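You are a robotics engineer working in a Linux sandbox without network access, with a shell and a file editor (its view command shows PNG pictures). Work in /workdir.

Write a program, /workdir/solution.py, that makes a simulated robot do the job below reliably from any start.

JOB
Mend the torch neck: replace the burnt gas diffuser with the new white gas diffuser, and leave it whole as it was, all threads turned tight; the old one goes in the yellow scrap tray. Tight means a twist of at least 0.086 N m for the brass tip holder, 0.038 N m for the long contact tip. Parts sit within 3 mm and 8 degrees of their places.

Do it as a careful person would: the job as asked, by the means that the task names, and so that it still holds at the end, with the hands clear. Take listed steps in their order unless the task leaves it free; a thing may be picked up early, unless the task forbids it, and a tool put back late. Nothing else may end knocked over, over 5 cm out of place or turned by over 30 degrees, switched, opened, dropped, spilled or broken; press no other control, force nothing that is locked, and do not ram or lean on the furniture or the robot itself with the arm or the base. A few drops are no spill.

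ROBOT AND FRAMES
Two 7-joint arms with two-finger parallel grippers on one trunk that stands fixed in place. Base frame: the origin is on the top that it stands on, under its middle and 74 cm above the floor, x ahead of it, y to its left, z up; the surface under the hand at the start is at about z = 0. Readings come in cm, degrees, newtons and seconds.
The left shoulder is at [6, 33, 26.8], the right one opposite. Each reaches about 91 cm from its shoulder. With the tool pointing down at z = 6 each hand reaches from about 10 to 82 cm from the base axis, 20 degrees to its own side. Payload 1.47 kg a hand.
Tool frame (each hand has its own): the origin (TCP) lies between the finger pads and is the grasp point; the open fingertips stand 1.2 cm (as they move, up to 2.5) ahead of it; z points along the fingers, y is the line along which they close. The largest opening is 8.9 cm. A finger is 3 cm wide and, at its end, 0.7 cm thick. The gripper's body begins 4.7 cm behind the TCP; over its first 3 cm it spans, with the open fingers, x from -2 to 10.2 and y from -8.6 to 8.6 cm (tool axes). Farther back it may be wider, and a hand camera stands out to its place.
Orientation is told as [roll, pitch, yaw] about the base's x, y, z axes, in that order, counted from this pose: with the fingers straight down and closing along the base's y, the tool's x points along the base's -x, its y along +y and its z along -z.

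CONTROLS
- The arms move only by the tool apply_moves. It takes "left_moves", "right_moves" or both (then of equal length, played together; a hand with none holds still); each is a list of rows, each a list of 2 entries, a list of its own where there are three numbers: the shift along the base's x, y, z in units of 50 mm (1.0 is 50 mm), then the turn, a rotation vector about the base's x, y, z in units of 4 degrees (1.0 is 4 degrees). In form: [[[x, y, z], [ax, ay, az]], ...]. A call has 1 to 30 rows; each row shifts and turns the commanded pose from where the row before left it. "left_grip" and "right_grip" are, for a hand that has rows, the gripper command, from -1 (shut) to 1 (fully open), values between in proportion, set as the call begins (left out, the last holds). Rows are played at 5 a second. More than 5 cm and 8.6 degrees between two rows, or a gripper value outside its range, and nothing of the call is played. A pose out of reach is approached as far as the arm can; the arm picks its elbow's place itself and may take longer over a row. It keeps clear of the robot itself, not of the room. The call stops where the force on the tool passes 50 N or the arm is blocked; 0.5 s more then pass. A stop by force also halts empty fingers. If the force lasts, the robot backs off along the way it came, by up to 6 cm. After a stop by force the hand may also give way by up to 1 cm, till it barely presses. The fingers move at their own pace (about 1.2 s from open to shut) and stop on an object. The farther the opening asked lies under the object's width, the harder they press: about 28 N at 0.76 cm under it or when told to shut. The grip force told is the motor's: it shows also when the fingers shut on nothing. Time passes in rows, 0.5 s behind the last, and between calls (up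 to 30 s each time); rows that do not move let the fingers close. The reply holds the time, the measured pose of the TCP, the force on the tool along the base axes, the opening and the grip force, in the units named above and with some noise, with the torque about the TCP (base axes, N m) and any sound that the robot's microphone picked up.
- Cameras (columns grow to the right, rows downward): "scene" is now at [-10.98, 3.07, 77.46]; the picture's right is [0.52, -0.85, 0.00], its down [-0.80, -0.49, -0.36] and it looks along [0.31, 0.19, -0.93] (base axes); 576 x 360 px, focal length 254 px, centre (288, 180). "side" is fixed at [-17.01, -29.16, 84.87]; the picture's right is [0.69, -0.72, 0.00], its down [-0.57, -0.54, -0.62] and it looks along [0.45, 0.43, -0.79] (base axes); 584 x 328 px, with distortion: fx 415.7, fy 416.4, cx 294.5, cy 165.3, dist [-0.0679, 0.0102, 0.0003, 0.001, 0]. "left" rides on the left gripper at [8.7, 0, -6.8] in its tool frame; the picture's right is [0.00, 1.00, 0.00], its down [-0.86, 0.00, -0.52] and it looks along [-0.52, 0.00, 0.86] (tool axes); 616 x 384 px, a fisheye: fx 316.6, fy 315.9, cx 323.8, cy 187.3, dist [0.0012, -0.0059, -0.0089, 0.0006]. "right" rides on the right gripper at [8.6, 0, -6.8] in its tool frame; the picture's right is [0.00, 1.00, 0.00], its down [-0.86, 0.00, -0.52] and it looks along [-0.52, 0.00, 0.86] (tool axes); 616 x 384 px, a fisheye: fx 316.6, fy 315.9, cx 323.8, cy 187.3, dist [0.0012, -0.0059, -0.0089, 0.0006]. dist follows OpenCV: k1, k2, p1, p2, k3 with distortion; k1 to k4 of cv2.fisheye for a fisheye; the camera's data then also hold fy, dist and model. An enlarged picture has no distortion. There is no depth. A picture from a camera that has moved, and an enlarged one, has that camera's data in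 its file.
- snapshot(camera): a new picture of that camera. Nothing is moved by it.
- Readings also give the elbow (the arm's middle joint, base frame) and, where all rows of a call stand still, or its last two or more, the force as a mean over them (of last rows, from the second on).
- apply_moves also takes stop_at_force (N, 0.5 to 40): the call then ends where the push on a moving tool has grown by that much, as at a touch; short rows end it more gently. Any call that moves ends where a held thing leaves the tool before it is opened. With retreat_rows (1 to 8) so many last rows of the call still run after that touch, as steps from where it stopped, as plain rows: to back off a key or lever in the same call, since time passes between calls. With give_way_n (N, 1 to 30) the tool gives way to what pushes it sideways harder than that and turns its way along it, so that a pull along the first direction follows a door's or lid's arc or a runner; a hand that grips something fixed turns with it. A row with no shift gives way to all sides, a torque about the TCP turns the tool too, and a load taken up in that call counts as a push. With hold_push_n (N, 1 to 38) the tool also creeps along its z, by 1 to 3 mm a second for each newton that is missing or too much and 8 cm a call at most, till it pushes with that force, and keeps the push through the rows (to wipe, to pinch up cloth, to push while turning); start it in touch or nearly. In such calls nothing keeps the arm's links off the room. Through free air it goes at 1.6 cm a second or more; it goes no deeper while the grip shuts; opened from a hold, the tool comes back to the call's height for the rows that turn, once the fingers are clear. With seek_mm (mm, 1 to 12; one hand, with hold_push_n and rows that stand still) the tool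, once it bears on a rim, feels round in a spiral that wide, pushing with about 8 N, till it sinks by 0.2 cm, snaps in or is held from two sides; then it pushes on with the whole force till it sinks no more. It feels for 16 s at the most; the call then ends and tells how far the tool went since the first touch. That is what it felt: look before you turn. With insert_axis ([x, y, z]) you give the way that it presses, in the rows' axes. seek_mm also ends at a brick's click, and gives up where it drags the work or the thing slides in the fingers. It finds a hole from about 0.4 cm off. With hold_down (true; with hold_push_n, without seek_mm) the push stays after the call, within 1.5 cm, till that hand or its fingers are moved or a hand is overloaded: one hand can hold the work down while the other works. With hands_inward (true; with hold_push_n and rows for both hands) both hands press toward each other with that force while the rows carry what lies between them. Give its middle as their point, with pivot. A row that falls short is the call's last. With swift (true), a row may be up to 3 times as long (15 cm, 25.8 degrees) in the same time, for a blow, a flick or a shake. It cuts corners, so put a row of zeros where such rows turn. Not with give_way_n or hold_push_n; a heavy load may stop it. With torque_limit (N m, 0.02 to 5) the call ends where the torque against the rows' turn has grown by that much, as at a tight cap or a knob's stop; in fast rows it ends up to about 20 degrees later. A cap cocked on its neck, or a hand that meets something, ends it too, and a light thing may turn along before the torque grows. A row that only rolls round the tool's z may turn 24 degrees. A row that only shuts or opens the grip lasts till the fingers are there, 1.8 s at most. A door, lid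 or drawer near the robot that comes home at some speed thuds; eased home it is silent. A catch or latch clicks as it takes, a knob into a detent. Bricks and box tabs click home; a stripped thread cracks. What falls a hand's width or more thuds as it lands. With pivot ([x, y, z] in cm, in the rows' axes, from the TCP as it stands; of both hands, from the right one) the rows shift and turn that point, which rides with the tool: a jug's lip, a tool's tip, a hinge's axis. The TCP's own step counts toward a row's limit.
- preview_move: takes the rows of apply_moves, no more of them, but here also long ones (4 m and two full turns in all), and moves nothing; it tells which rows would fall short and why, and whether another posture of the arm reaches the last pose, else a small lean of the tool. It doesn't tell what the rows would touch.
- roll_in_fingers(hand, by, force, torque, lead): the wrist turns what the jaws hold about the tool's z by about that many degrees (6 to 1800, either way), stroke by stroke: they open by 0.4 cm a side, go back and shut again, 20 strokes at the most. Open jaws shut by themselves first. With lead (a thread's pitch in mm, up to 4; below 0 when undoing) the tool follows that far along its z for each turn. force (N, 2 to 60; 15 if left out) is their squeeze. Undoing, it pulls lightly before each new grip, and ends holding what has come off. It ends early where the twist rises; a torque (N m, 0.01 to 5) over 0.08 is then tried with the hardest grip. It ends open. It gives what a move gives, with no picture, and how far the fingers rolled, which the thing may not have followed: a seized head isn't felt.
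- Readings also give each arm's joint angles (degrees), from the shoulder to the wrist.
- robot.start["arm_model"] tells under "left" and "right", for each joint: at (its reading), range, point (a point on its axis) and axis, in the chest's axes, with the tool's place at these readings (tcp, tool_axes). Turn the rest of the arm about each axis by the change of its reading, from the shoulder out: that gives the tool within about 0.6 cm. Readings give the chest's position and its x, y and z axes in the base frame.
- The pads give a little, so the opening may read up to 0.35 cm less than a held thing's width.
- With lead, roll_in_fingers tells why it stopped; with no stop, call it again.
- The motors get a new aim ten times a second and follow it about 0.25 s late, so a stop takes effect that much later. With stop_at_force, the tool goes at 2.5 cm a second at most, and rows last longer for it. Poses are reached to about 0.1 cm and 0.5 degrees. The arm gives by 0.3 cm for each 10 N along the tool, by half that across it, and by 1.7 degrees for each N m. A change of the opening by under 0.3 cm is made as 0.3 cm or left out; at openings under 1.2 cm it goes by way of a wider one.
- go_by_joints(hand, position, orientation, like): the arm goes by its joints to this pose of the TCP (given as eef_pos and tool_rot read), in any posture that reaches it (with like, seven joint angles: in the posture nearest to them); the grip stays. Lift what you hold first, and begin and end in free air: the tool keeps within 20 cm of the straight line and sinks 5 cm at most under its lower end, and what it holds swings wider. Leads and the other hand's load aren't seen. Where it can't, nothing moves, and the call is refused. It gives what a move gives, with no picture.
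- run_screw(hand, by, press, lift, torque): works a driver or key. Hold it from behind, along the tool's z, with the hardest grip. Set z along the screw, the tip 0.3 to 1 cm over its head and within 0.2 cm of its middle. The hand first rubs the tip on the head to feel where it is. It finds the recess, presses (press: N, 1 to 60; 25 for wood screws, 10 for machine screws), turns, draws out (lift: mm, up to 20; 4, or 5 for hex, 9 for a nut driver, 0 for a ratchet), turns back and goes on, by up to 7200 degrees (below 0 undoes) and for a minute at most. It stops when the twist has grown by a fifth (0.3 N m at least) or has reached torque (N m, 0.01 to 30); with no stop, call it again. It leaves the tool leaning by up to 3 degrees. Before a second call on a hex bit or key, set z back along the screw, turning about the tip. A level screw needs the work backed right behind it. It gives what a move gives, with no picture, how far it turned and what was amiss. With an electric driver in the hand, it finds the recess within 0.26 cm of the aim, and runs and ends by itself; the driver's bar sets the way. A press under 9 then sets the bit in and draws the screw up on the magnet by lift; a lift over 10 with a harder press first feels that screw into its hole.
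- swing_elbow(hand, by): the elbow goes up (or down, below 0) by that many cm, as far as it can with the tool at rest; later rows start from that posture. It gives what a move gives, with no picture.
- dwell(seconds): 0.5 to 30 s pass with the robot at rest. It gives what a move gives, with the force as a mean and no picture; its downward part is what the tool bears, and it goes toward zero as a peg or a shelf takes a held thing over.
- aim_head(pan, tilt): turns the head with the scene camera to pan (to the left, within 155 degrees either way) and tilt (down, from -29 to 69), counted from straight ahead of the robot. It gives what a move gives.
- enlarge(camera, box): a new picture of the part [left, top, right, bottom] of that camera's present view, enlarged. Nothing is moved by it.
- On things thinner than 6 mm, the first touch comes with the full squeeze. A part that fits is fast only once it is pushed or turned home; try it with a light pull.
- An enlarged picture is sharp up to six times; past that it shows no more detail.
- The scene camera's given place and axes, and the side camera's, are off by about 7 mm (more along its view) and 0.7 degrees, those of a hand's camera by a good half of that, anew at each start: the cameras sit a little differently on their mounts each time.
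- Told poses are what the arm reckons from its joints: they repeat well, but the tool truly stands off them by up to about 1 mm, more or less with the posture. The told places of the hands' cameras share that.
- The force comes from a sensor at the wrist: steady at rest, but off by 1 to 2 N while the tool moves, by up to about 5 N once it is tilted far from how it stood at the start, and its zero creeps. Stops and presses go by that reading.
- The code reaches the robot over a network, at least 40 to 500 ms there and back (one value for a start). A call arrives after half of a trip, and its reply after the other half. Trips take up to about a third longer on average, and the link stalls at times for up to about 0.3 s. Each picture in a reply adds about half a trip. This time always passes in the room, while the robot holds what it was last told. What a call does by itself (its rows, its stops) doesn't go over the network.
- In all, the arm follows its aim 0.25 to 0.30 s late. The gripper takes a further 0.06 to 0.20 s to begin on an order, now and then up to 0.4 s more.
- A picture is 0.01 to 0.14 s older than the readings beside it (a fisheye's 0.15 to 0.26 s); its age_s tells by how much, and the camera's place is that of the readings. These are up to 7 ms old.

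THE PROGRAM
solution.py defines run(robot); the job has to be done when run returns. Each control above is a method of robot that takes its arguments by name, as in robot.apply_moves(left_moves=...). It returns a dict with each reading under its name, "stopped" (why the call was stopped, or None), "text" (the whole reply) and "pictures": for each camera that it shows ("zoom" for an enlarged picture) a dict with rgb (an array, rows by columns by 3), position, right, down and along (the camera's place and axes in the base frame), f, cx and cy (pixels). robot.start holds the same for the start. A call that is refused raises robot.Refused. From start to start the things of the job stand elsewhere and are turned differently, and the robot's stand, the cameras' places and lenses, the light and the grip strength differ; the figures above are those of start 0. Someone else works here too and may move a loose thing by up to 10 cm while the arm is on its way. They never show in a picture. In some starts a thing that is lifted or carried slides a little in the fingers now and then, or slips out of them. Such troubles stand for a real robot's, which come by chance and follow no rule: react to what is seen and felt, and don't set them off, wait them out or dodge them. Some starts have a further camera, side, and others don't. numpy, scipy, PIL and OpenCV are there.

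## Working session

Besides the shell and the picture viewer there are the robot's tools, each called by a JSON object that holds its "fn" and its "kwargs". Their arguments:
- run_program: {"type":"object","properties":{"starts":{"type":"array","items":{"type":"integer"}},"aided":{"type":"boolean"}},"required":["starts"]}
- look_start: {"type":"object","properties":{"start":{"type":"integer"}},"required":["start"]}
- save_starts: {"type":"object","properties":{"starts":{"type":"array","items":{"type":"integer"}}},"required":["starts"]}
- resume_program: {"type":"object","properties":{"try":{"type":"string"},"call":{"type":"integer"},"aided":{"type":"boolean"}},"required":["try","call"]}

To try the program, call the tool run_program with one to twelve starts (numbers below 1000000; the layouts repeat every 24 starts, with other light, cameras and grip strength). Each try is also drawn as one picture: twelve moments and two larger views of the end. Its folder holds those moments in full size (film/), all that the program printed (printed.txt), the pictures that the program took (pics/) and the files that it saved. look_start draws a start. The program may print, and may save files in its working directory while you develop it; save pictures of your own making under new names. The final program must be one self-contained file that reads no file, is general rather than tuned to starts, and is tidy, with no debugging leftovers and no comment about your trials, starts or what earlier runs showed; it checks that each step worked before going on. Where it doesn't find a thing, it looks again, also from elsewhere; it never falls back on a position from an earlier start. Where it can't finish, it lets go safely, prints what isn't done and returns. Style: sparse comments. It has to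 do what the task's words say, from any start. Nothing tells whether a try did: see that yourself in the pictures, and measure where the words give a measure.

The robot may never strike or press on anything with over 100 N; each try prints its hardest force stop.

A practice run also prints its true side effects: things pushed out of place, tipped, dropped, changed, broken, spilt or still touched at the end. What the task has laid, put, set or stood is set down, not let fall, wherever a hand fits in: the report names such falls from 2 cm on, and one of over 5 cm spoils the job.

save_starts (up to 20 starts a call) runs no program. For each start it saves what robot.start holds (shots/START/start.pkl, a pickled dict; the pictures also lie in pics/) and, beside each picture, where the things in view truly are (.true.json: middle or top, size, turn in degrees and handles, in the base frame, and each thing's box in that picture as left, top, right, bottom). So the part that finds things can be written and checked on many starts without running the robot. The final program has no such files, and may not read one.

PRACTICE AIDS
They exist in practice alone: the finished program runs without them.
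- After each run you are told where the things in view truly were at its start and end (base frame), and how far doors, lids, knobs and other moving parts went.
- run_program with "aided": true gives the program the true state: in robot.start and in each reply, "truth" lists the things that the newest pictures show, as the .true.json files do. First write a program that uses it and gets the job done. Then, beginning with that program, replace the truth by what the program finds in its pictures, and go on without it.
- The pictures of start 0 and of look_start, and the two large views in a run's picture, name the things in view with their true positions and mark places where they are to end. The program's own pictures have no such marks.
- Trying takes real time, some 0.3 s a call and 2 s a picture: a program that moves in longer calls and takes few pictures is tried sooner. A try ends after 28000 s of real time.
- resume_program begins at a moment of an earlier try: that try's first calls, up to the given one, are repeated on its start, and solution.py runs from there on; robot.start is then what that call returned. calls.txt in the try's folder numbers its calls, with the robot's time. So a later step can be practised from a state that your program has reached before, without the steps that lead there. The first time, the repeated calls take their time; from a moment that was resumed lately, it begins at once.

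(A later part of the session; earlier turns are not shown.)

```bash
cd /workdir && cat dev/s1_vision.py
```

```text
"""Replace the burnt gas diffuser of a torch neck. Lengths in cm, angles in degrees."""
import re
from collections import namedtuple
from contextlib import suppress
from functools import cached_property, lru_cache
from itertools import product

import cv2
import numpy as np
from scipy.optimize import least_squares
from scipy.spatial.transform import Rotation as Rot

UP = np.array([0.0, 0.0, 1.0])

# A round part's place: the middle of its lower end, and the way to its upper end.
Pose = namedtuple("Pose", "foot axis")


# A colour: ranges of log(red / green), log(blue / green) and log(brightness), counted from the green mat's.
MAT = (-0.09, 0.09), (-0.06, 0.06), (-0.9, 9)
PAPER = (0.12, 0.27), (0.01, 0.15), (0, 9)
STEEL = (0.09, 0.32), (-0.02, 0.18), (-0.5, 9)
WHITE = (0.14, 0.31), (-0.04, 0.18), (-0.3, 9)
BURNT = (0.3, 0.52), (-0.16, 0.07), (-9, 0.3)
COPPER = ((0.3, 0.9), (-0.6, -0.12), (-9, 9)), ((0.58, 1.5), (-3, -0.4), (-9, 9))
RED = (0.7, 1.6), (-0.35, 0.15), (-9, 9)
BLUE = (-0.45, 0.15), (0.3, 1.0), (-9, 9)
WOOD = (0.26, 0.48), (-0.37, -0.09), (-9, 9)
YELLOW = (0.29, 0.61), (-1.9, -0.5), (-9, 9)


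class Failure(Exception):
    """The job cannot go on."""


class Setback(Exception):
    """A step went amiss; the part has to be looked for and taken anew."""


def unit(v):
    v = np.asarray(v, float)
    return v / np.linalg.norm(v, axis=-1, keepdims=True)


def heading(angle):
    return np.array([np.cos(np.radians(angle)), np.sin(np.radians(angle)), 0.0])


def bearing(v):
    return np.degrees(np.arctan2(v[1], v[0]))


def apart(a, b):
    return np.linalg.norm(np.asarray(a)[..., :2] - np.asarray(b)[..., :2], axis=-1)


class Shape:
    """A body of revolution. wall, bore and rims (its sharp edges) are (radius, height) pairs."""

    def __init__(self, wall, rims, bore=((-1, 0), (-1, 1)), blank=(0, 0)):
        self.wall, self.bore = np.array(wall, float), np.array(bore, float)
        self.rims, self.blank = rims, blank
        self.radius, self.length = self.wall.max(0)

    def width(self, height):
        return 2 * np.interp(height, self.wall[:, 1], self.wall[:, 0])

    def bounds(self, pose, margin=0.0):
        ends = np.array([pose.foot, pose.foot + pose.axis * self.length])
        return (ends[:, None] + np.r_[np.eye(3), -np.eye(3)] * (self.radius + margin)).reshape(-1, 3)

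    def middle(self, pose):
        return pose.foot + pose.axis * self.length / 2

    def top(self, pose):
        return pose.foot[2] + self.length * max(0, pose.axis[2]) + self.radius * np.hypot(*pose.axis[:2])

    def at(self, middle, axis):
        return Pose(middle - axis * self.length / 2, axis)

    def outline(self, pose, eye, step=0.12):
        """Points and tangents of the edges that are seen from eye."""
        gap = eye - pose.foot
        high = gap @ pose.axis
        out = gap - high * pose.axis
        far = np.linalg.norm(out)
        frame = np.array([out / far, np.cross(pose.axis, out / far), pose.axis])
        points, tangents = [], []
        for r, h in self.rims:
            t = np.linspace(0, 2 * np.pi, max(12, int(2 * np.pi * r / step)), endpoint=False)
            points.append(np.c_[r * np.cos(t), r * np.sin(t), h + 0 * t])
            tangents.append(np.c_[-np.sin(t), np.cos(t), 0 * t])
        for (r0, h0), (r1, h1) in zip(self.wall, self.wall[1:]):
            if h1 - h0 < 0.2 or self.blank[0] < (h0 + h1) / 2 < self.blank[1]:
                continue
            slope = (r1 - r0) / (h1 - h0)
            c = (r0 + slope * (high - h0)) / far
            if abs(c) < 0.9:
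                h = np.arange(h0 + step / 2, h1, step)
                r = r0 + slope * (h - h0)
                for s in (np.sqrt(1 - c * c), -np.sqrt(1 - c * c)):
                    points.append(np.c_[r * c, r * s, h])
                    tangents.append(np.tile([slope * c, slope * s, 1], (len(h), 1)))
        points, tangents = np.vstack(points), np.vstack(tangents)
        sight = unit(np.array([far, 0, high]) - points)
        q = points[:, None] + np.geomspace(0.05, self.length + 2, 40)[:, None] * sight[:, None]
        r, h = np.hypot(q[..., 0], q[..., 1]), q[..., 2]
        solid = ((h > 0.01) & (h < self.length - 0.01)
                 & (r < np.interp(h, self.wall[:, 1], self.wall[:, 0]) - 0.01)
                 & (r > np.interp(h, self.bore[:, 1], self.bore[:, 0]) + 0.01))
        seen = ~solid.any(1)
        return pose.foot + points[seen] @ frame, tangents[seen] @ frame


class Part(Shape):
    """seat: its foot's height on the neck. Measured from its foot: where the fingertips go when it
    stands (pinch), where it is taken when it lies (hold) and where to be stood up (turn).
    """

    def __init__(self, name, colour, seat, pinch, hold, turn, reversible=False, **shape):
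        super().__init__(**shape)
        self.name, self.colour, self.seat, self.reversible = name, colour, seat, reversible
        self.pinch, self.hold, self.turn = pinch, hold, turn

    def skin(self, pose, eye):
        """Points that show the part's own colour and not the mirrored mat."""
        sight = unit(eye - self.middle(pose))
        out = sight + UP - pose.axis * ((sight + UP) @ pose.axis)
        frame = np.array([unit(out), np.cross(pose.axis, unit(out))])
        hollow = self.bore[0, 0] > 0
        if hollow and abs(pose.axis[2]) > 0.7:
            t, end = np.linspace(-1.5, 1.5, 24), -int(pose.axis[2] > 0)
            r, h = ((self.wall[end] + self.bore[end]) / 2)[:, None, None]
        else:
            t = np.tile(np.linspace(-0.5, 0.5, 3), 8)
            h = np.repeat(np.linspace(0.1 if hollow else 0.45, 0.9, 8), 3)[:, None] * self.length
            r = self.width(h) / 2
        return pose.foot + h * pose.axis + r * np.c_[np.cos(t), np.sin(t)] @ frame


def sleeve(length):
    wall = [(0.925, 0), (0.975, 0.05), (0.975, length - 0.05), (0.925, length)]
    return dict(wall=wall, bore=[(0.53, 0), (0.53, length)], rims=wall + [(0.53, 0.05), (0.53, length - 0.05)],
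                reversible=True)


NOZZLE = Part("nozzle", STEEL, seat=6.5, pinch=3.4, hold=3.5, turn=3.9,
              wall=[(1.38, 0), (1.38, 5.47), (1.08, 8)], bore=[(1.1, 0), (1.1, 5.47), (0.85, 8)],
              rims=[(1.38, 0), (1.1, 0), (1.08, 8), (0.85, 8)])
HOLDER = Part("tip holder", COPPER, seat=10.3, pinch=0.2, hold=0.8, turn=2.8, blank=(0, 0.95),
              wall=[(0.78, 0), (0.78, 0.95), (0.68, 0.96), (0.68, 1.525), (0.625, 1.58), (0.495, 1.59),
                    (0.495, 3.245), (0.25, 4)],
              rims=[(0.68, 1.525), (0.625, 1.58), (0.25, 4)])
WASHER = Part("washer", RED, seat=9.7, pinch=0.12, hold=0.3, turn=0.9, **sleeve(0.6))
OLD = Part("burnt diffuser", BURNT, seat=7.7, pinch=0.5, hold=1.0, turn=1.95, **sleeve(2.0))
NEW = Part("new diffuser", WHITE, seat=7.7, pinch=0.5, hold=1.0, turn=1.95, **sleeve(2.0))
MOUTH = Shape([(1.08, 0), (1.08, 0.05)], [(1.08, 0.05), (0.85, 0.05)], bore=[(0.85, 0), (0.85, 0.05)])
STUD_TOP = 11.1
NECK = Shape([(1.35, 5.5), (1.35, 6.5), (1.05, 6.51), (1.05, 7.6), (0.48, 7.61), (0.48, 10.2), (0.3, STUD_TOP)],
             [(1.35, 6.5), (0.3, STUD_TOP)], blank=(7.6, STUD_TOP))


def tints_of(rgb):
    """Logarithms of red against green, blue against green and brightness."""
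    light = np.log(cv2.GaussianBlur(rgb.astype(np.float32), (0, 0), 1) + 4)
    return light[..., [0, 2, 1]] - light[..., 1:2] * np.float32([1, 1, 0])


def commonest_tint(rgb):
    tints = tints_of(rgb)[::2, ::2, :2].reshape(-1, 2)
    middle = max(tints[::97], key=lambda tint: (abs(tints[::7] - tint) < 0.03).all(1).sum())
    return np.median(tints[(abs(tints - middle) < 0.05).all(1)], 0)


def has(colour, tints):
    return np.any([((tints > box[:, 0]) & (tints < box[:, 1])).all(-1) for box in np.reshape(colour, (-1, 3, 2))], 0)


class View:
    """A picture with its camera. mount corrects the camera's told place and axes; cast is the mat's tint."""

    def __init__(self, picture, mount, cast):
        self.picture, self.rgb, self.cast = picture, picture["rgb"], cast
        self.size = np.array(self.rgb.shape[1::-1])
        self.focal = np.array([picture["f"], picture.get("fy", picture["f"])])
        self.centre = np.array([picture["cx"], picture["cy"]])
        self.bend = picture["dist"] if picture.get("model") == "fisheye" else None
        u, _, vt = np.linalg.svd(np.array([picture[k] for k in ("right", "down", "along")], float))
        self.told_axes = u @ vt
        self.remount(mount)
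        self.tone = cv2.GaussianBlur(np.sqrt(self.rgb.astype(np.float32) + 8) * 16, (0, 0), 1.2)
        self.grain = float(np.median(np.linalg.norm(np.diff(self.tone[::4], axis=1), axis=2)))

    def remount(self, mount):
        self.origin = self.picture["position"] + mount[:3] @ self.told_axes
        self.axes = Rot.from_rotvec(mount[3:]).as_matrix() @ self.told_axes

    def _bent(self, angle):
        return angle * (1 + sum(k * angle ** (2 * i + 2) for i, k in enumerate(self.bend)))

    def project(self, points):
        q = (np.asarray(points, float) - self.origin) @ self.axes.T
        if self.bend is None:
            return self.centre + self.focal * q[..., :2] / np.maximum(q[..., 2:], 1e-3)
        r = np.linalg.norm(q[..., :2], axis=-1, keepdims=True) + 1e-9
        return self.centre + self.focal * q[..., :2] / r * self._bent(np.minimum(np.arctan2(r, q[..., 2:]), 1.3))

    def on_level(self, pixels, z):
        q = (np.asarray(pixels, float) - self.centre) / self.focal
        if self.bend is not None:
            r = np.linalg.norm(q, axis=-1, keepdims=True) + 1e-9
            angle = r
            for _ in range(6):
                angle = np.minimum(angle + r - self._bent(angle), 1.3)
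            q = q / r * np.tan(angle)
        ray = np.concatenate([q, np.ones_like(q[..., :1])], -1) @ self.axes
        return self.origin + ray * (z - self.origin[2]) / ray[..., 2:]

    def shows(self, pixels, margin=3):
        return ((pixels > margin) & (pixels < self.size - margin)).all(-1)

    def scale(self, point):
        """Pixels to a centimetre at that point."""
        return self.focal[0] / ((point - self.origin) @ self.axes[2])

    @cached_property
    def tints(self):
        """The picture's tints and brightness, counted from the mat's. Glare counts as white."""
        tints = tints_of(self.rgb)
        tints[..., :2] -= self.cast
        tints[(self.rgb.max(2) >= 250) & (self.rgb.min(2) > 175), :2] = np.mean(PAPER[:2], 1)
        mat = has(MAT, tints)
        tints[..., 2] -= np.median(tints[mat, 2] if mat.any() else tints[..., 2])
        return tints

    def likeness(self, part, pose):
        """The share of the part's skin that has its colour."""
        pixels = self.project(part.skin(pose, self.origin))
        return has(part.colour, self.sample(self.tints, pixels[None])).mean()

    def sample(self, image, pixels):
        pixels = pixels.astype(np.float32)
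        return cv2.remap(image, pixels[..., 0], pixels[..., 1], cv2.INTER_LINEAR, borderMode=cv2.BORDER_REPLICATE)

    def trace(self, shape, pose, step=0.12, keep=None):
        """The shape's edges here: points, their pixels and the normals in the picture."""
        points, tangents = shape.outline(pose, self.origin, step)
        pixels = self.project(points)
        along = unit(self.project(points + 0.01 * tangents) - pixels + 1e-9)
        use = self.shows(pixels) & (True if keep is None else keep(points))
        return points[use], pixels[use], along[use, ::-1] * [1, -1]

    def nearest_edges(self, pixels, normals, reach):
        """How far along each normal an edge lies, and how clear it is (0 to 1)."""
        steps = np.arange(-np.ceil(2 * reach) - 2, np.ceil(2 * reach) + 3)
        line = pixels[:, None] + steps[:, None] * normals[:, None]
        side = 1.5 * normals[:, None, ::-1] * [1, -1]
        tone = sum(self.sample(self.tone, line + k * side) for k in (-1, 0, 1)) / 3
        slope = np.linalg.norm(np.gradient(tone, axis=1), axis=2)
        before, here, after = slope[:, :-2], slope[:, 1:-1], slope[:, 2:]
        clear = np.clip(here / (4 * self.grain + 0.8) - 0.5, 0, 1) * (here > before) * (here >= after)
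        best = (clear * here ** 0.3 * np.exp(-0.5 * (steps[1:-1] / reach) ** 2)).argmax(1)
        a, b, c, clear = (m[np.arange(len(best)), best] for m in (before, here, after, clear))
        return steps[1:-1][best] + np.clip(0.5 * (a - c) / (a - 2 * b + c - 1e-9), -0.5, 0.5), clear


def refine(views, shape, pose, slack, frame=np.eye(3), keep=None, rough=0.12):
    """Fit a pose to the edges in the views; gives it with the share of its outline that is found.

    slack is how far the pose may be off along (cm) and about (degrees) the columns of frame.
    """
    free = np.kron(np.eye(2), frame) * np.r_[slack[:3], np.radians(slack[3:])]
    spent = np.zeros(6)
    for width in list(np.geomspace(rough, 0.02, 7)) + [0.015, 0.015]:
        middle, rows, gaps, hits = shape.middle(pose), [np.eye(6)], [-spent], []
        for view in views:
            points, pixels, normals = view.trace(shape, pose, keep=keep)
            if len(points) < 12:
                return pose, 0.0
            scale = view.scale(middle)
            reach = max(1.5, width * scale)
            gap, clear = view.nearest_edges(pixels, normals, reach)
            grad = np.stack([((view.project(points + 1e-3 * e) - pixels) * normals).sum(1) / 1e-3
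                             for e in np.eye(3)], 1)
            weight = np.sqrt(clear / (1 + (gap / (0.7 * reach)) ** 2) ** 2) / (2 * reach)
            rows.append(np.c_[grad, np.cross(points - middle, grad)] @ free * weight[:, None])
            gaps.append(gap * weight)
            hits.append(clear * (np.abs(gap) < max(1.2, 0.02 * scale)))
        change = np.linalg.lstsq(np.vstack(rows), np.concatenate(gaps), rcond=None)[0]
        spent += change
        move = free @ change
        pose = shape.at(middle + move[:3], Rot.from_rotvec(move[3:]).apply(pose.axis))
    return pose, float(np.concatenate(hits).mean())


def slide(view, shape, poses, reach, keep, by_colour):
    """Shift each pose sideways by up to reach to where it suits the picture best; best first."""
    scale = view.scale(shape.middle(poses[0]))
    shrink = min(1.0, 22 / scale)
    span = int(reach * shrink * scale) + 1

    def shrunk(image):
        return cv2.resize(image, None, fx=shrink, fy=shrink, interpolation=cv2.INTER_AREA)

    def field(image):
        return np.pad(cv2.GaussianBlur(image, (0, 0), 0.8), span + 1)

    def total(fields, pixels):
        corners = np.round((np.clip(pixels, 0, view.size - 1) + 0.5) * shrink + 0.5).astype(int)
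        return sum(f[v:v + 2 * span + 1, u:u + 2 * span + 1] for f, (u, v) in zip(fields, corners))

    dx, dy = (cv2.Sobel(shrunk(view.tone), cv2.CV_32F, i, 1 - i, scale=1 / 8) for i in (1, 0))
    xx, xy, yy = (dx * dx).sum(2), (dx * dy).sum(2), (dy * dy).sum(2)
    strength, slant = np.sqrt(xx + yy), 0.5 * np.arctan2(2 * xy, xx - yy)
    strength = strength / (strength + 5 + 3 * view.grain)
    edges = [field(strength * (np.cos(slant - k * np.pi / 12) ** 8 - 0.2)) for k in range(12)]
    hue = field(shrunk(np.float32(has(shape.colour, view.tints)))) if by_colour else None
    found = []
    for pose in poses:
        _, pixels, normals = view.trace(shape, pose, 0.2, keep)
        if len(pixels) < 12:
            continue
        bins = np.round(np.arctan2(normals[:, 1], normals[:, 0]) * 12 / np.pi).astype(int) % 12
        score = total([edges[k] for k in bins], pixels) / len(pixels) ** 0.8
        if by_colour:
            skin = view.project(shape.skin(pose, view.origin))
            score *= (total([hue] * len(skin), skin) / len(skin)) ** 2
        v, u = np.unravel_index(score.argmax(), score.shape)
        middle = shape.middle(pose)
        there = view.on_level(view.project(middle) + (np.array([u, v]) - span) / shrink, middle[2])
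        found.append((score[v, u], shape.at(there, pose.axis)))
    return [pose for _, pose in sorted(found, key=lambda item: -item[0])]


def triangulate(views, points):
    """The point nearest to each view's line of sight through its point."""
    sights = [unit(point - view.origin) for view, point in zip(views, points)]
    across = [np.eye(3) - np.outer(sight, sight) for sight in sights]
    return np.linalg.solve(sum(across), sum(a @ view.origin for a, view in zip(across, views)))


def reconcile(views, part, first, second):
    """One pose from those that two views gave each by itself, with its share of found edges."""
    if first.axis @ second.axis < 0:
        second = part.at(part.middle(second), -second.axis)
    foot, top = (triangulate(views, [pose.foot + h * pose.axis for pose in (first, second)]) for h in (0, part.length))
    starts = [first, second] + [part.at((foot + top) / 2, way * unit(axis))
                                for axis in (first.axis, second.axis, top - foot)
                                for way in ((1,) if part.reversible else (1, -1))]
    return max((refine(views, part, pose, (0.4, 0.4, 0.4, 8, 8, 8), rough=0.2) for pose in starts),
               key=lambda fit: fit[1])
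```

```bash
cd /workdir && cat dev/s2_room.py
```

```text
CELL = 0.25
CORNER = np.array([-15.0, -105.0])
GRID = np.dstack(np.meshgrid(np.arange(CORNER[0], 90, CELL), np.arange(CORNER[1], 65, CELL), 0, indexing="ij"))
WALL = 99.0


class Slab:
    """A square thing on the mat, told by its colour."""

    def __init__(self, name, colour, side, height):
        self.name, self.colour, self.side, self.height = name, colour, side, height
        self.centre = self.turn = None

    def inset(self, points):
        """How far inside its outline the points are."""
        gap = points - self.centre
        return self.side / 2 - np.maximum(abs(gap @ heading(self.turn)), abs(gap @ heading(self.turn + 90)))

    def locate(self, views):
        fits = []
        for view in views:
            mask = cv2.morphologyEx(np.uint8(has(self.colour, view.tints)), cv2.MORPH_OPEN, np.ones((3, 3)))
            for contour in cv2.findContours(mask, cv2.RETR_EXTERNAL, cv2.CHAIN_APPROX_NONE)[0]:
                edge = view.on_level(contour[:, 0], 0)
                area = cv2.contourArea(cv2.convexHull(edge[:, :2].astype(np.float32)))
                if not 0.8 < area / self.side ** 2 < 1.6 or not view.shows(contour[:, 0]).all():
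                    continue
                beside = view.project(edge + 1.5 * unit(edge - edge.mean(0)))
                if has(MAT, view.sample(view.tints, beside[None])).mean() > 0.55:
                    fits.append(self._fit(view.origin, edge))
        fits = sorted((fit for fit in fits if fit.cost < 4), key=lambda fit: fit.cost)
        note("slab", self.name, [(f.x, round(f.cost, 2)) for f in fits])  # dbg
        if fits:
            self.centre, self.turn = np.r_[fits[0].x[:2], 0], fits[0].x[2]
        return bool(fits)

    def _fit(self, eye, edge):
        ways = np.array([heading(a) for a in range(0, 360, 10)])
        extent = (edge @ ways.T).max(0)

        def misfit(x):
            low = np.array([np.r_[x[:2], 0] + 0.69 * self.side * heading(x[2] + a) for a in range(45, 360, 90)])
            high = eye + (low + self.height * UP - eye) * eye[2] / (eye[2] - self.height)
            return (np.r_[low, high] @ ways.T).max(0) - extent

        centre, _, turn = cv2.minAreaRect(edge[:, :2].astype(np.float32))
        return least_squares(misfit, [*centre, turn], loss="cauchy", f_scale=0.4)


def disc(radius):
    return cv2.getStructuringElement(cv2.MORPH_ELLIPSE, (2 * round(radius / CELL) + 1,) * 2)


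def height_at(relief, points):
    i, j = np.moveaxis(np.round((points[..., :2] - CORNER) / CELL).astype(int), -1, 0)
    return relief[np.clip(i, 0, relief.shape[0] - 1), np.clip(j, 0, relief.shape[1] - 1)]


def hidden_share(relief, points, eye):
    """The share of the points that the relief hides from eye."""
    lines = points[:, None] + np.arange(0.6, 14, 0.25)[:, None] * unit(eye - points)[:, None]
    return (height_at(relief, lines) > lines[..., 2]).any(1).mean()


def elbow_room(relief, level):
    """Everywhere the distance to the nearest thing that stands higher than that level."""
    return cv2.distanceTransform(np.uint8(relief < level + 0.1), cv2.DIST_L2, 5) * CELL


class Room:
    """What stands on the mat, as a map of heights."""

    def __init__(self):
        self.plate = Slab("blue stand", BLUE, side=12, height=1.5)
        self.board = Slab("spares board", WOOD, side=12, height=0.9)
        self.tray = Slab("yellow tray", YELLOW, side=11, height=2.8)
        self.slabs = (self.plate, self.board, self.tray)
        self.surroundings = None

    def survey(self, views):
        """True if the stand, the board and the tray are all in the views."""
        if not all([slab.locate(views) for slab in self.slabs]):
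            return False
        mat, paper = np.zeros((2,) + GRID.shape[:2], bool)
        for view in views:
            pixels = view.project(GRID)
            tints, shown = view.sample(view.tints, pixels), view.shows(pixels)
            mat |= shown & has(MAT, tints)
            if abs(view.origin[1] - self.plate.centre[1]) < 25:
                paper |= shown & has(PAPER, tints)
        for slab in self.slabs:
            mat |= slab.inset(GRID) > -1.5
        mat = cv2.morphologyEx(mat.astype(np.uint8), cv2.MORPH_OPEN, disc(0.75))
        mat = largest_patch(cv2.morphologyEx(mat, cv2.MORPH_CLOSE, disc(0.75)))
        table = cv2.fillConvexPoly(np.zeros_like(mat), cv2.convexHull(cv2.findNonZero(mat)), 1)
        self.surroundings = np.where(table, np.where(mat, 0, 8), WALL).astype(np.float32)
        ahead = (GRID[..., 0] > self.plate.centre[0]) & (apart(GRID, self.plate.centre) < 45)
        paper = cv2.morphologyEx((paper & ahead).astype(np.uint8), cv2.MORPH_OPEN, disc(0.25))
        if paper.sum() * CELL ** 2 > 100:
            self._add_leaflet(GRID[largest_patch(paper) > 0])
        return True

    def _add_leaflet(self, points):
        """The leaflet leans back from the longest straight edge that it turns to the stand."""
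        def foot(angle):
            depth = points @ heading(angle)
            return points[depth < depth.min() + 0.8]

        angle = max(np.arange(-40, 40.1, 0.5), key=lambda a: len(foot(a)))
        back, along = heading(angle), heading(angle + 90)
        depth, across = GRID @ back - (points @ back).min(), GRID @ along
        ends = foot(angle) @ along
        hidden = max(0, 42 - np.ptp(ends))
        note("leaflet", angle, (points @ back).min(), ends.min(), ends.max())  # dbg
        under = (depth > -0.3) & (depth < 22) & (across > ends.min() - hidden) & (across < ends.max() + hidden)
        self.surroundings[under] = np.clip(1 + 1.8 * depth[under], 0, 27)

    def level(self, point):
        """The height of what a part would rest on there."""
        for slab, level in zip(self.slabs, (self.plate.height, self.board.height, 0.4)):
            if slab.inset(point) > 0:
                return level
        return 0.0

    def relief(self, places, without=None, brush=0):
        """brush: how far the fingers may reach into the doubtful edges of the surroundings."""
        relief = cv2.erode(self.surroundings, disc(brush))
        tray, plate = self.tray.inset(GRID), self.plate.inset(GRID)
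        raised = [(tray > 0, 0.4), ((tray > 0) & (tray < 0.5), self.tray.height),
                  (self.board.inset(GRID) > 0, self.board.height), (apart(GRID, self.board.centre) < 0.5, 1.7),
                  (plate > 0, self.plate.height), (plate > 3.6, 3.7), (apart(GRID, self.plate.centre) < 1.4, STUD_TOP)]
        for part, pose in places.items():
            if part is without:
                continue
            run = part.length * pose.axis * (1, 1, 0)
            share = np.clip((GRID - pose.foot) @ run / (run @ run + 1e-6), 0, 1)
            raised.append((apart(GRID, pose.foot + share[..., None] * run) < part.radius, part.top(pose)))
        for where, height in raised:
            relief[where] = np.maximum(relief[where], height)
        return relief


def largest_patch(mask):
    _, labels, stats, _ = cv2.connectedComponentsWithStats(mask)
    return (labels == 1 + stats[1:, cv2.CC_STAT_AREA].argmax()).astype(np.uint8)


def changes(before, after, part):
    """Points at which a view differs from an earlier one, and how much that looks like the part."""
    pixels = np.dstack(np.meshgrid(*map(np.arange, after.size)))
    was = before.sample(before.tints, before.project(after.on_level(pixels, 0.5)))
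    now, near = after.tints, np.ones((3, 3))
    shade = cv2.blur(now - was, (41, 41))[..., 2:] * np.float32([0, 0, 1])
    excess = np.maximum(now - shade - cv2.dilate(was, near), cv2.erode(was, near) - now + shade)
    changed = (excess > (0.08, 0.08, 0.22)).any(2)
    weight = cv2.GaussianBlur(np.float32(changed * (0.2 + has(part.colour, now))), (0, 0), 3 + 0.6 * part.length)
    peaks = (weight > 0.07) & (weight >= cv2.dilate(weight, np.ones((int(17 + 5 * part.length),) * 2)))
    return list(zip(after.on_level(pixels[peaks], 1.0), weight[peaks]))
```

```bash
cd /workdir && cat dev/s3_hand.py
```

```text
FULL_OPENING = 8.9
STILL = [[0, 0, 0], [0, 0, 0]]


def rotation(angles):
    return Rot.from_euler("xyz", angles, degrees=True).as_matrix() @ np.diag([-1.0, 1.0, -1.0])


def fingertip(opening):
    """How far the fingertips stand ahead of the TCP."""
    return np.interp(opening, [0, 1.4, 2, 2.8, 3.5, 4.5, 6, 8.9], [2.44, 2.54, 2.55, 2.52, 2.47, 2.37, 2.11, 1.25])


def lattice(xs, ys, zs):
    return np.stack(np.meshgrid(xs, ys, zs), -1).reshape(-1, 3)


@lru_cache(maxsize=256)
def hull(opening, shut_to):
    """Points on the fingers, the gripper, its camera and the wrist, in the tool frame."""
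    half, tip = opening / 2, fingertip(shut_to)
    sides = np.array([[-1], [1]])
    ring = np.array([heading(a) for a in range(0, 360, 20)])
    return np.vstack([
        lattice(np.linspace(-1.45, 1.45, 7), sides * (half + np.array([0, 0.35, 0.7])), np.arange(tip, -1, -0.7)),
        lattice(np.linspace(-1.3, 1.3, 4), sides * (half + np.array([0.7, 1.3])), [tip - 1.5, -1]),
        lattice([-1.2, 0, 1.2], sides * (half + np.array([1, 1.7, 2.4])), [tip - 3.5, -3]),
        lattice([-2, 0, 2], np.linspace(-1, 1, 11) * max(5.5, half + 4.2), [-4.7]),
        lattice([-3, 3], np.linspace(-5.5, 5.5, 8), [-8, -11, -14]),
        lattice([4, 6, 8, 10.2], [-2, 0, 2], [-4.7, -7, -9]),
        *[radius * ring - depth * UP for radius, depth in ((5, 17), (6, 21), (10, 25), (10, 30))]])


class Hand:
    def __init__(self, robot, side):
        self.robot, self.side, self.reading = robot, side, robot.start
        self.base = np.add(robot.start["chest position"], robot.start["arm_model"][side]["point"][0])

    def read(self, name):
        return np.array(self.reading[f"{self.side}_{name}"], float)

    @property
    def pos(self):
        return self.read("eef_pos")

    @property
    def rot(self):
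        return rotation(self.read("tool_rot"))

    @property
    def opening(self):
        return float(self.read("grip_width"))

    @property
    def twist(self):
        return self.read("joint angles")[6]

    @property
    def angles(self):
        """Roll, pitch and yaw, with the yaw counted on through whole turns as the wrist is wound."""
        angles = self.read("tool_rot")
        angles[2] += 360 * np.round((self.yaw_at(self.pos, self.twist) - angles[2]) / 360)
        return angles

    def yaw_at(self, point, twist):
        """The tool's yaw over that point with the last joint at about that angle."""
        return bearing(point - self.base) + (180 + twist) * (1 if self.side == "left" else -1)

    def call(self, control, **arguments):
        self.reading = getattr(self.robot, control)(**arguments)
        return self.reading["stopped"] or ""

    def play(self, rows, **options):
        for i in range(0, len(rows), 30):
            stopped = self.call("apply_moves", **{f"{self.side}_moves": rows[i:i + 30]}, **options)
            if stopped:
                return stopped
        return ""

    def rows(self, way, step, turn):
        pos, angles, rows = self.pos, self.angles, []
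        for to, to_angles in way:
            count = max(1, int(np.ceil(max(np.linalg.norm(to - pos) / step, np.linalg.norm(to_angles - angles) / turn))))
            frames = [rotation(a) for a in np.linspace(angles, to_angles, count + 1)]
            for before, after in zip(frames, frames[1:]):
                spin = Rot.from_matrix(after @ before.T).as_rotvec(degrees=True)
                rows.append([((to - pos) / count / 5).tolist(), (spin / 4).tolist()])
            pos, angles = to, to_angles
        return rows

    def reaches(self, way):
        way = way[::-1][::len(way) // 24 + 1][::-1]
        text = self.robot.preview_move(**{f"{self.side}_moves": self.rows(way, 400, 170)})["text"]
        return "fall short" not in text

    def follow(self, way, step=3.0, **options):
        return self.play(self.rows(way, step, 8) + [STILL], **options)

    def shift(self, by, step=3.0, **options):
        count = max(1, int(np.ceil(np.linalg.norm(by) / step)))
        return self.play([[(np.asarray(by) / count / 5).tolist(), [0, 0, 0]]] * count + [STILL], **options)

    def is_at(self, pos, angles, within):
        lean = Rot.from_matrix(self.rot @ rotation(angles).T).magnitude()
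        return np.linalg.norm(self.pos - pos) < within and lean < 0.15 * within

    def settle(self, pos, angles):
        for _ in range(4):
            if self.is_at(pos, angles, 0.03) or self.follow([(pos, angles)], step=1.0):
                break
        return self.is_at(pos, angles, 0.15)

    def grip(self, opening):
        command = float(np.clip(2 * opening / FULL_OPENING - 1, -1, 1))
        return self.play([STILL], **{f"{self.side}_grip": command})

    def raise_elbow(self):
        return self.call("swing_elbow", hand=self.side, by=30)

    def hides(self, points, eye):
        """Which points lie behind the fingers as seen from eye."""
        p, e = (points - self.pos) @ self.rot, (eye - self.pos) @ self.rot
        enter = np.maximum(0, np.maximum((-1.5 - p[:, 0]) / (e[0] - p[:, 0]), (p[:, 2] - 2.55) / (p[:, 2] - e[2])))
        leave = (1.5 - p[:, 0]) / (e[0] - p[:, 0])
        return (enter < leave) & (abs(p[:, 1]) * (1 - enter) > self.opening / 2 - 0.05)
```

```bash
cd /workdir && sed -n 1,420p dev/s4_job.py
```

```text
Grasp = namedtuple("Grasp", "pos angles opening width")

STATIONS = [(34, -45), (28, -26), (22, -5), (23, 16)]
MORE_STATIONS = [(42, -55), (40, -30), (28, 5), (32, 28), (20, -50)]
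TWISTS = (-90, -60, -120, -30, -150, 0, 30, 60, 90, 120, 150)
LEFT_AT_REST = dict(position=[34, 67, 39], orientation=[0, 0, -156], like=[45, -35, -68, 95, -32, 99, 0])
STAND_UP_PITCH = 60
TOUCH = 4.0
FAINT, CLEAR = 0.4, 0.5
HOLDER_TIGHT, TIP_TIGHT = 0.086, 0.038


def is_standing(pose):
    return pose.axis[2] > 0.96


def is_lying(pose):
    return abs(pose.axis[2]) < 0.6


def twist_reached(stopped):
    """The twist in N m at which the fingers' strokes ended, or 0 if the thing turned freely."""
    told = re.search(r"([0-9.]+) N m", stopped)
    return float(told[1]) if told else 0.0


class Job:
    def __init__(self, robot):
        self.robot = robot
        self.hand = Hand(robot, "right")
        self.room = Room()
        self.mount = np.zeros(6)
        self.cast = self.lens = None
        self.overview = []
        self.neck = None
        self.places = {}
        self.held = self.in_hand = None
        self.lost_at = None

    # Looking

    def look(self, points=None):
        """The hand camera's whole picture, or an enlarged one round the points."""
        if points is None:
            picture = self.robot.snapshot(camera="right")["pictures"]["right"]
            self.lens = picture, self.hand.pos, self.hand.rot
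            if self.cast is None:
                self.cast = commonest_tint(picture["rgb"])
            return View(picture, self.mount, self.cast)
        picture, pos, rot = self.lens
        pixels = View(picture, self.mount, self.cast).project((points - self.hand.pos) @ self.hand.rot @ rot.T + pos)
        size = np.array(picture["rgb"].shape[1::-1])
        half = int(np.clip(np.ptp(pixels, axis=0).max() / 2, 52, size[1] / 2))
        u, v = np.clip((pixels.min(0) + pixels.max(0)) / 2, half, size - half).astype(int).tolist()
        reply = self.robot.enlarge(camera="right", box=[u - half, v - half, u + half, v + half])
        return View(reply["pictures"]["zoom"], self.mount, self.cast)

    def unhidden(self, view):
        return lambda points: ~self.hand.hides(points, view.origin)

    def visit(self, station):
        pos = np.array([*station, 32.0])
        angles = np.array([0, 25, self.hand.yaw_at(pos, -120)])
        if self.room.surroundings is not None:
            return self.travel(pos, angles)
        self.move([(self.hand.pos + UP * max(0, 32 - self.hand.pos[2]), self.hand.angles), (pos, angles)])
        return True

    def survey(self):
        for station in STATIONS + MORE_STATIONS:
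            self.visit(station)
            self.overview.append((station, self.look()))
            if len(self.overview) >= len(STATIONS) and self.room.survey([view for _, view in self.overview]):
                return
        raise Failure("cannot find the " + " or the ".join(s.name for s in self.room.slabs if s.centre is None))

    def relocate(self, slab):
        """Look from above whether the tray or the board is still where it was."""
        for station, _ in sorted(self.overview, key=lambda item: apart(item[0], slab.centre))[:3]:
            if self.visit(station) and slab.locate([self.look()]):
                return

    def calibrate(self):
        """Learn the neck's place and the camera's true mount from views of the nozzle's mouth."""
        top = NOZZLE.seat + NOZZLE.length
        mouth = Pose(self.room.plate.centre + (top - MOUTH.length) * UP, UP)
        self.places[NOZZLE] = Pose(self.room.plate.centre + NOZZLE.seat * UP, UP)
        sightings = []
        for offset, twist in (((0, 0, 14), -130), ((3, 5, 6), -130), ((3, -5, 6), -130), ((0, 0, 4.5), -140),
                              ((0, 0, 4.5), -50), ((0, 0, 4.5), 40), ((0, 0, 12), 40), ((0, 0, 4.5), -100)):
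            pos = mouth.foot + offset
            if not self.travel(pos, np.array([0, 0, self.hand.yaw_at(mouth.foot, twist)])):
                continue
            view = self.look(MOUTH.bounds(mouth, 1))
            seen, share = self.fit(view, MOUTH, [mouth], 2.0, (1, 1, 1, 0, 0, 0))
            note("cal", seen.foot, share)  # dbg
            if share > 0.7:
                sightings.append((view, view.axes @ (seen.foot - view.origin)))

        def misfit(x):
            errors = []
            for view, sight in sightings:
                view.remount(x[:6])
                error = sight - view.axes @ (np.r_[x[6:], mouth.foot[2]] - view.origin)
                errors.append(error - 0.7 * unit(sight) * (error @ unit(sight)))
            return np.r_[np.ravel(errors) / 0.02, x[:3] / 0.4, x[3:6] / 0.008]

        if len(sightings) < 4:
            raise Failure("cannot see the nozzle on the neck")
        fit = least_squares(misfit, np.r_[np.zeros(6), mouth.foot[:2]], loss="soft_l1")
        note("mount", fit.x, np.abs(fit.fun).max())  # dbg
        self.mount, self.neck = fit.x[:6], np.r_[fit.x[6:], 0]
        for _, view in self.overview:
            view.remount(self.mount)
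        self.room.survey([view for _, view in self.overview])
        self.room.plate.centre = self.neck.copy()
        self.places = {part: Pose(self.neck + part.seat * UP, UP) for part in (NOZZLE, HOLDER, WASHER, OLD)}
        self.places[NEW] = Pose(self.room.board.centre + self.room.board.height * UP, UP)

    def fit(self, view, shape, guesses, reach, slack, frame=np.eye(3), by_colour=False):
        """The best pose that lies within reach of one of the guesses, and its share of found edges."""
        keep = self.unhidden(view)
        starts = slide(view, shape, guesses, reach, keep, by_colour)[:8] if reach else guesses
        fits = [refine([view], shape, pose, slack, frame, keep) for pose in starts]
        fits = [(pose, share) for pose, share in fits if not by_colour or view.likeness(shape, pose) > 0.6]
        return max(fits, key=lambda fit: fit[1], default=(guesses[0], 0.0))

    def recognise(self, view, part, point):
        """The part's likeliest pose near that point, in any attitude, and its share of found edges."""
        pixel, level = view.project(point), self.room.level(point)
        reach, step, ways = 1.5 + part.length / 3, min(12, 48 / part.length), (1,) if part.reversible else (1, -1)

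        def best(guesses, reach):
            return self.fit(view, part, guesses, reach, (0.4, 0.4, 0.7, 8, 8, 8), by_colour=True)

        def lying(turn, slope):
            return unit(heading(turn) + slope * UP)

        standing = best([part.at(view.on_level(pixel, level + part.length / 2), way * UP) for way in ways], reach)
        rough, _ = best([part.at(view.on_level(pixel, level + part.radius + abs(slope) * part.length / 2), way * lying(turn, slope))
                         for turn, slope, way in product(np.arange(0, 180, step), (0, 0.3, -0.3), ways)], reach)
        middle, turn = part.middle(rough), bearing(rough.axis)
        fine = best([rough] + [part.at(middle + nearer * unit(view.origin - middle), way * lying(turn + swing, slope))
                               for nearer, swing, slope, way in product((-1, 0, 1, 2), np.linspace(-0.7, 0.7, 4) * step,
                                                                        np.linspace(-0.5, 0.5, 9), ways)], 1.0)
        pose, share = max(standing, fine, key=lambda fit: fit[1])
        note("  recognise", part.name, point, pose, share, view.likeness(part, pose))  # dbg
        return pose, share if apart(part.middle(pose), self.neck) > 2 else 0.0

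    def inspect(self, part, guess):
        """Take a close look at a part off the neck; gives its pose or None."""
        self.places[part] = guess
        middle = part.middle(guess)
        if not self.hover(part, part.top(guess) + 5.5):
            return None
        views = [self.look(part.bounds(guess, 1.5))]
        if is_standing(guess) and abs(guess.foot[2] - self.room.level(middle)) < 0.1:
            pose, share = self.fit(views[0], part, [guess], 1.2, (0.3, 0.3, 0.02, 0, 0, 0), by_colour=True)
            note("  inspect", part.name, pose.foot, share, views[0].likeness(part, pose))  # dbg
            if share > 0.55:
                return pose
        first, share = self.recognise(views[0], part, middle)
        if share < FAINT:
            return None
        self.places[part] = first
        twists = [twist for twist in TWISTS if abs(twist - self.hand.twist) > 50]
        if not self.hover(part, part.top(first) + 5.5, twists):
            return first if share > CLEAR else None
        views.append(self.look(part.bounds(first, 1.5)))
        second, second_share = self.recognise(views[1], part, part.middle(first))
        if second_share < FAINT and share > 0.7:
            return first
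        pose, share = reconcile(views, part, first, second if second_share > FAINT else first)
        note("  two views", part.name, pose, share)  # dbg
        if part.reversible and pose.axis[2] < 0:
            pose = part.at(part.middle(pose), -pose.axis)
        if pose.axis[2] > 0.997:
            pose = part.at(part.middle(pose), UP)
        return pose if share > CLEAR else None

    def over_neck(self, height):
        if not self.travel(self.neck + height * UP, self.neck_angles()):
            raise Failure("cannot reach the neck")

    def neck_angles(self):
        return np.array([0, 0, self.hand.yaw_at(self.neck, -110)])

    @staticmethod
    def neck_top(part):
        """The height of what the part has to pass over on the neck."""
        return HOLDER.seat + HOLDER.length if part is NOZZLE else STUD_TOP

    def on_neck(self, pose):
        return apart(pose.foot, self.neck) < 1 and pose.foot[2] > 6

    def spot_on_neck(self, part):
        """The part's pose on the neck, seated or riding higher, or None."""
        self.over_neck(max([STUD_TOP] + [pose.foot[2] + p.length for p, pose in self.places.items()
                                         if self.on_neck(pose)] + [part.seat + part.length]) + 4.6)
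        view = self.look(part.bounds(Pose(self.neck + (part.seat + 1) * UP, UP), 1))
        play = 0.03 + 0.012 * part.length
        guesses = [Pose(self.neck + z * UP, UP) for z in np.arange(part.seat, self.neck_top(part), 0.3)]
        fits = [refine([view], part, guess, (play, play, 0.2, 4, 4, 0), keep=self.unhidden(view), rough=0.25)
                for guess in guesses]
        if max(share for _, share in fits) < 0.6:
            guesses = [Pose(guess.foot, unit(UP + 0.08 * heading(turn))) for guess in guesses for turn in range(0, 360, 45)]
            fits.append(self.fit(view, part, guesses, 0.3, (0.1, 0.1, 0.3, 4, 4, 0), by_colour=True))
        fits = [(pose, share) for pose, share in fits
                if share > 0.45 and apart(pose.foot, self.neck) < 0.6 and view.likeness(part, pose) > 0.3]
        pose, share = max(fits, key=lambda fit: fit[1], default=(None, 0))
        note("  on neck", part.name, pose and pose.foot - self.neck - part.seat * UP, pose and pose.axis, share, pose and view.likeness(part, pose))  # dbg
        return pose

    def sight_neck(self):
        """Bring the neck's place up to date for the arm's present posture."""
        shape = HOLDER if HOLDER in self.places and self.on_neck(self.places[HOLDER]) else NECK
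        guess = Pose(self.neck + (HOLDER.seat * UP if shape is HOLDER else 0), UP)
        view = self.look(self.neck + np.outer((5.5, 14.5 if shape is HOLDER else 12), UP))
        pose, share = self.fit(view, shape, [guess], 0, (0.1, 0.1, 0.03, 0, 0, 0))
        note("  neck", pose.foot - guess.foot, share)  # dbg
        if share > 0.35 and apart(pose.foot, self.neck) < 0.25:
            self.neck = pose.foot * (1, 1, 0)

    def sight_held(self):
        """Measure how the part sits in the fingers now, as it may have slid."""
        part, pose, rot = self.held, self.held_pose(), self.hand.rot
        view = self.look(part.bounds(Pose(pose.foot - 0.4 * UP, pose.axis), 0.4))
        best, share = self.fit(view, part, [pose], 0, (0.1, 0.05, 0.06, 0.3, 1, 0), rot)
        guesses = [part.at(part.middle(pose) - drop * UP, Rot.from_rotvec(lean * rot[:, 1], degrees=True).apply(pose.axis))
                   for drop in np.arange(0, 0.8 + part.length / 4, 0.3) for lean in (-12, -6, 0, 6, 12)]
        slid, slid_share = self.fit(view, part, guesses, 0.5, (0.3, 0.05, 0.3, 0.3, 6, 0), rot)
        note("  held", part.name, (best.foot - pose.foot) @ rot, best.axis @ rot, share, "|", (slid.foot - pose.foot) @ rot, slid.axis @ rot, slid_share)  # dbg
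        if slid_share > share + 0.06:
            best, share = slid, slid_share
        if share > 0.35:
            self.take_in(part, best)
        else:
            self.move([(self.hand.pos, self.hand.angles)])
        check_held(self)  # dbg
        return share > 0.35

    def find(self, part):
        """Where the part is: where it was last seen, else wherever the room looks changed."""
        last = self.places.get(part)
        near = self.lost_at if last is None else last.foot
        pose = None
        if last is not None and not self.on_neck(last):
            pose = self.inspect(part, last)
        elif apart(near, self.neck) < 3:
            pose = self.spot_on_neck(part)
        for stations in (self.overview, self.overview[::-1]):
            if pose is None:
                pose = self.search(part, near, stations)
        if pose is None:
            pose = self.spot_on_neck(part)
        if pose is None:
            raise Failure(f"cannot find the {part.name}")
        self.places[part] = pose
        check_found(part, pose)  # dbg
        return pose

    def search(self, part, near, stations):
        note("search", part.name, near)  # dbg
        self.places.pop(part, None)
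        self.move([(self.hand.pos + UP * max(0, 20 - self.hand.pos[2]), self.hand.angles)])
        self.hand.grip(FULL_OPENING)
        for station, before in sorted(stations, key=lambda item: apart(item[0], near)):
            if not self.visit(station):
                continue
            view = self.look()
            for slab in (self.room.tray, self.room.board):
                slab.locate([view])
            spots = changes(before, view, part) + [(self.room.board.centre + 2 * UP, 0.3)] * (part is NEW)
            spots = [(weight / (20 + apart(point, near) + 4 * height), point) for point, weight in spots
                     if (height := height_at(self.room.surroundings, point)) < WALL]
            spots.sort(key=lambda spot: -spot[0])
            note(" candidates", [(round(float(20 * w), 2), p[:2].round(1).tolist()) for w, p in spots[:8]])  # dbg
            guesses = []
            for _, point in spots[:6]:
                close = self.look(part.bounds(part.at(point, UP), 2 + part.length / 2))
                guesses.append(self.recognise(close, part, point))
                if guesses[-1][1] > 0.7:
                    break
            for guess, share in sorted(guesses, key=lambda item: -item[1]):
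                pose = share > FAINT and self.inspect(part, guess)
                if pose:
                    return pose
                self.places.pop(part, None)
        return None

    # Moving

    def held_pose(self):
        rot = self.hand.rot
        return Pose(self.hand.pos + rot @ self.in_hand.foot, rot @ self.in_hand.axis)

    def take_in(self, part, pose):
        rot = self.hand.rot
        self.places.pop(part, None)
        self.held, self.in_hand = part, Pose((pose.foot - self.hand.pos) @ rot, pose.axis @ rot)

    def check_hold(self, stopped=""):
        if self.held and ("left the tool" in stopped or self.hand.opening < 0.4):
            part, self.lost_at, self.held = self.held, self.held_pose().foot, None
            raise Setback(f"the {part.name} slipped out of the fingers")
        return stopped

    def move(self, way, **options):
        return self.check_hold(self.hand.follow(way, **options))

    def shift(self, by, **options):
        return self.check_hold(self.hand.shift(by, **options))

    def body(self, opening=None):
        """Points of the hand and of what it holds, in the tool frame."""
        opening = self.hand.opening if opening is None else opening
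        points = hull(opening, opening)
        if not self.held:
            return points
        load = self.held.bounds(self.in_hand)
        return np.vstack([points, load, load + max(0, self.sag() - self.held.radius) * UP])

    def sag(self):
        """How far the held part could slide on toward the fingertips and still be held."""
        back = self.in_hand.foot[2] + min(0, self.held.length * self.in_hand.axis[2])
        return max(0, fingertip(self.hand.opening) - back - 0.3)

    @staticmethod
    def lowest(relief, points, pos, angles):
        """The least height of the TCP at which the points clear the relief."""
        offsets = points @ rotation(angles).T
        return (height_at(relief, pos + offsets) - offsets[:, 2]).max()

    def routes(self, pos, angles):
        """Ways to that pose over everything in the room. Loads are carried low and round what is high."""
        hand = self.hand
        count = int(max(apart(pos, hand.pos) / 2.5, np.linalg.norm(angles - hand.angles) / 8)) + 2
        turns, carrying = np.linspace(hand.angles, angles, count), self.held and apart(pos, hand.pos) > 8
        relief, body, ways = cv2.dilate(self.room.relief(self.places), disc(1.25)), self.body(), []
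        for bow in (0, 4, -4, 8, -8, 12, -12) if carrying else (0,):
            points = np.linspace(hand.pos, pos, count)
            points += bow * np.outer(np.sin(np.linspace(0, np.pi, count)), heading(bearing(pos - hand.pos) + 90))
            out = apart(points, hand.base)
            points[:, :2] += ((points - hand.base) * np.maximum(0, min(out[0], out[-1], 26) / out - 1)[:, None])[:, :2]
            floor = np.array([self.lowest(relief, body, p, a) for p, a in zip(points, turns)]) + 1.5
            floor = np.max([floor, np.r_[floor[1:], 0], np.r_[0, floor[:-1]]], 0)
            floor = np.minimum(np.maximum.accumulate(floor), np.maximum.accumulate(floor[::-1])[::-1])
            points[:, 2] = floor if carrying else np.maximum(points[:, 2], floor)
            points[0, 2] = max(points[0, 2], hand.pos[2])
            points[-1, 2] = max(points[-1, 2], pos[2])
            if floor.max() < 45:
                ways.append((floor.mean() + 0.1 * abs(bow), list(zip(points, turns)) + [(pos, angles)]))
        return [way for _, way in sorted(ways, key=lambda item: item[0])]

    def travel(self, pos, angles, then=()):
        """Go there if that pose, and those to follow, are in reach."""
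        if self.hand.is_at(pos, angles, 0.3):
            return True
        way = next((way for way in self.routes(pos, angles)[:3] if self.hand.reaches(way + list(then))), None)
        if way is None:
            note("  no way to", pos, angles)  # dbg
            return False
        stopped = self.move(way)
        if not stopped and not self.hand.is_at(pos, angles, 0.4):
            stopped = self.move(way[-1:]) if self.hand.is_at(pos, angles, 1.5) else "short"
        if stopped:
            note("!!! travel stopped", stopped, pos, angles, self.hand.pos, self.hand.angles)  # dbg
            self.shift(3 * UP)
        elif self.hand.read("elbow")[2] < 48 and not angles[:2].any():
            self.check_hold(self.hand.raise_elbow())
        return not stopped

    def hover(self, part, height, twists=TWISTS):
        """Bring the camera over a part, at least that high and with nothing in between."""
        point, (picture, at, rot) = part.middle(self.places[part]), self.lens
        relief, body = cv2.dilate(self.room.relief(self.places), disc(1.0)), self.body()
        screens, options = self.room.relief(self.places, without=part), []
        for pitch, twist in product((0, 25, -20), twists):
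            angles = np.array([0, pitch, self.hand.yaw_at(point, twist)])
            pos = point - rotation(angles)[:, 2] * (height - point[2])
            rise = max(0, self.lowest(relief, body, pos, angles) + 1 - pos[2])
            eye = pos + rise * UP + rotation(angles) @ ((picture["position"] - at) @ rot)
            hidden = hidden_share(screens, part.outline(self.places[part], eye, 0.4)[0], eye)
            cramp = max(0, 25 - apart(pos - 25 * rotation(angles)[:, 2], self.hand.base))
            cost = rise + 20 * hidden + 2 * cramp + abs(pitch) / 5 + abs(twist + 90) / 100 + abs(twist - self.hand.twist) / 80
            options.append((cost, pos + rise * UP, angles))
        options.sort(key=lambda option: option[0])
        return any(self.travel(pos, angles) for cost, pos, angles in options if cost < 40)

    # Taking and leaving parts off the neck

    def holds(self, part, pose, turn_up):
        """Ways to set the fingers on the part. Each has its cost, the tool's angles, the point that the
        fingertips go down to, how much higher they may stay, and the width between them.
        """
        middle = part.middle(pose)
        nominal = self.hand.yaw_at(middle, -90)
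        if is_lying(pose):
            yaws = nominal + 90 - (nominal + 90 - bearing(pose.axis) - np.arange(0, 360, 90)) % 360
        else:
            yaws = [yaw for yaw in nominal + np.arange(60, -255, -15) if abs(pose.axis @ heading(yaw + 90)) < 0.2]
        for yaw, pitch, offset in product(yaws, (0, 20, -15, 40, -30, STAND_UP_PITCH), (0, 0.6, -0.6, 1.1, -1.1, 2.3, -2.3, 3.3)):
            along, cost = pose.axis @ heading(yaw), abs(yaw - nominal) / 120 + abs(pitch) / 5 + 2 * abs(offset)
            if not is_lying(pose):
                up = pose.axis * np.sign(pose.axis[2])
                anchor = middle + (part.pinch - part.length / 2) * up + offset * heading(yaw)
                spare, width, fits = 0.18 + part.length / 8, 2 * part.radius, abs(offset) < 1.2 and pitch < 45
                cost -= 14 * (turn_up and pose.axis[2] < 0 and pitch == -30)
            elif abs(along) < 0.4:
                anchor, spare, width = middle - UP + offset * heading(yaw), 0.7, part.length
                fits = abs(offset) < 1.2 and pitch < 45 and abs(pose.axis[2]) * part.length < 1
                cost += 6
            else:
                place = part.at(middle, -pose.axis) if part.reversible and along < 0 else pose
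                height = offset + (part.turn if pitch == STAND_UP_PITCH else part.hold)
                anchor, spare = place.foot + height * place.axis - UP, 0.7
                if pitch == STAND_UP_PITCH:
                    width, fits = part.width(height), turn_up and place.axis @ heading(yaw) > 0 and offset == 0
```

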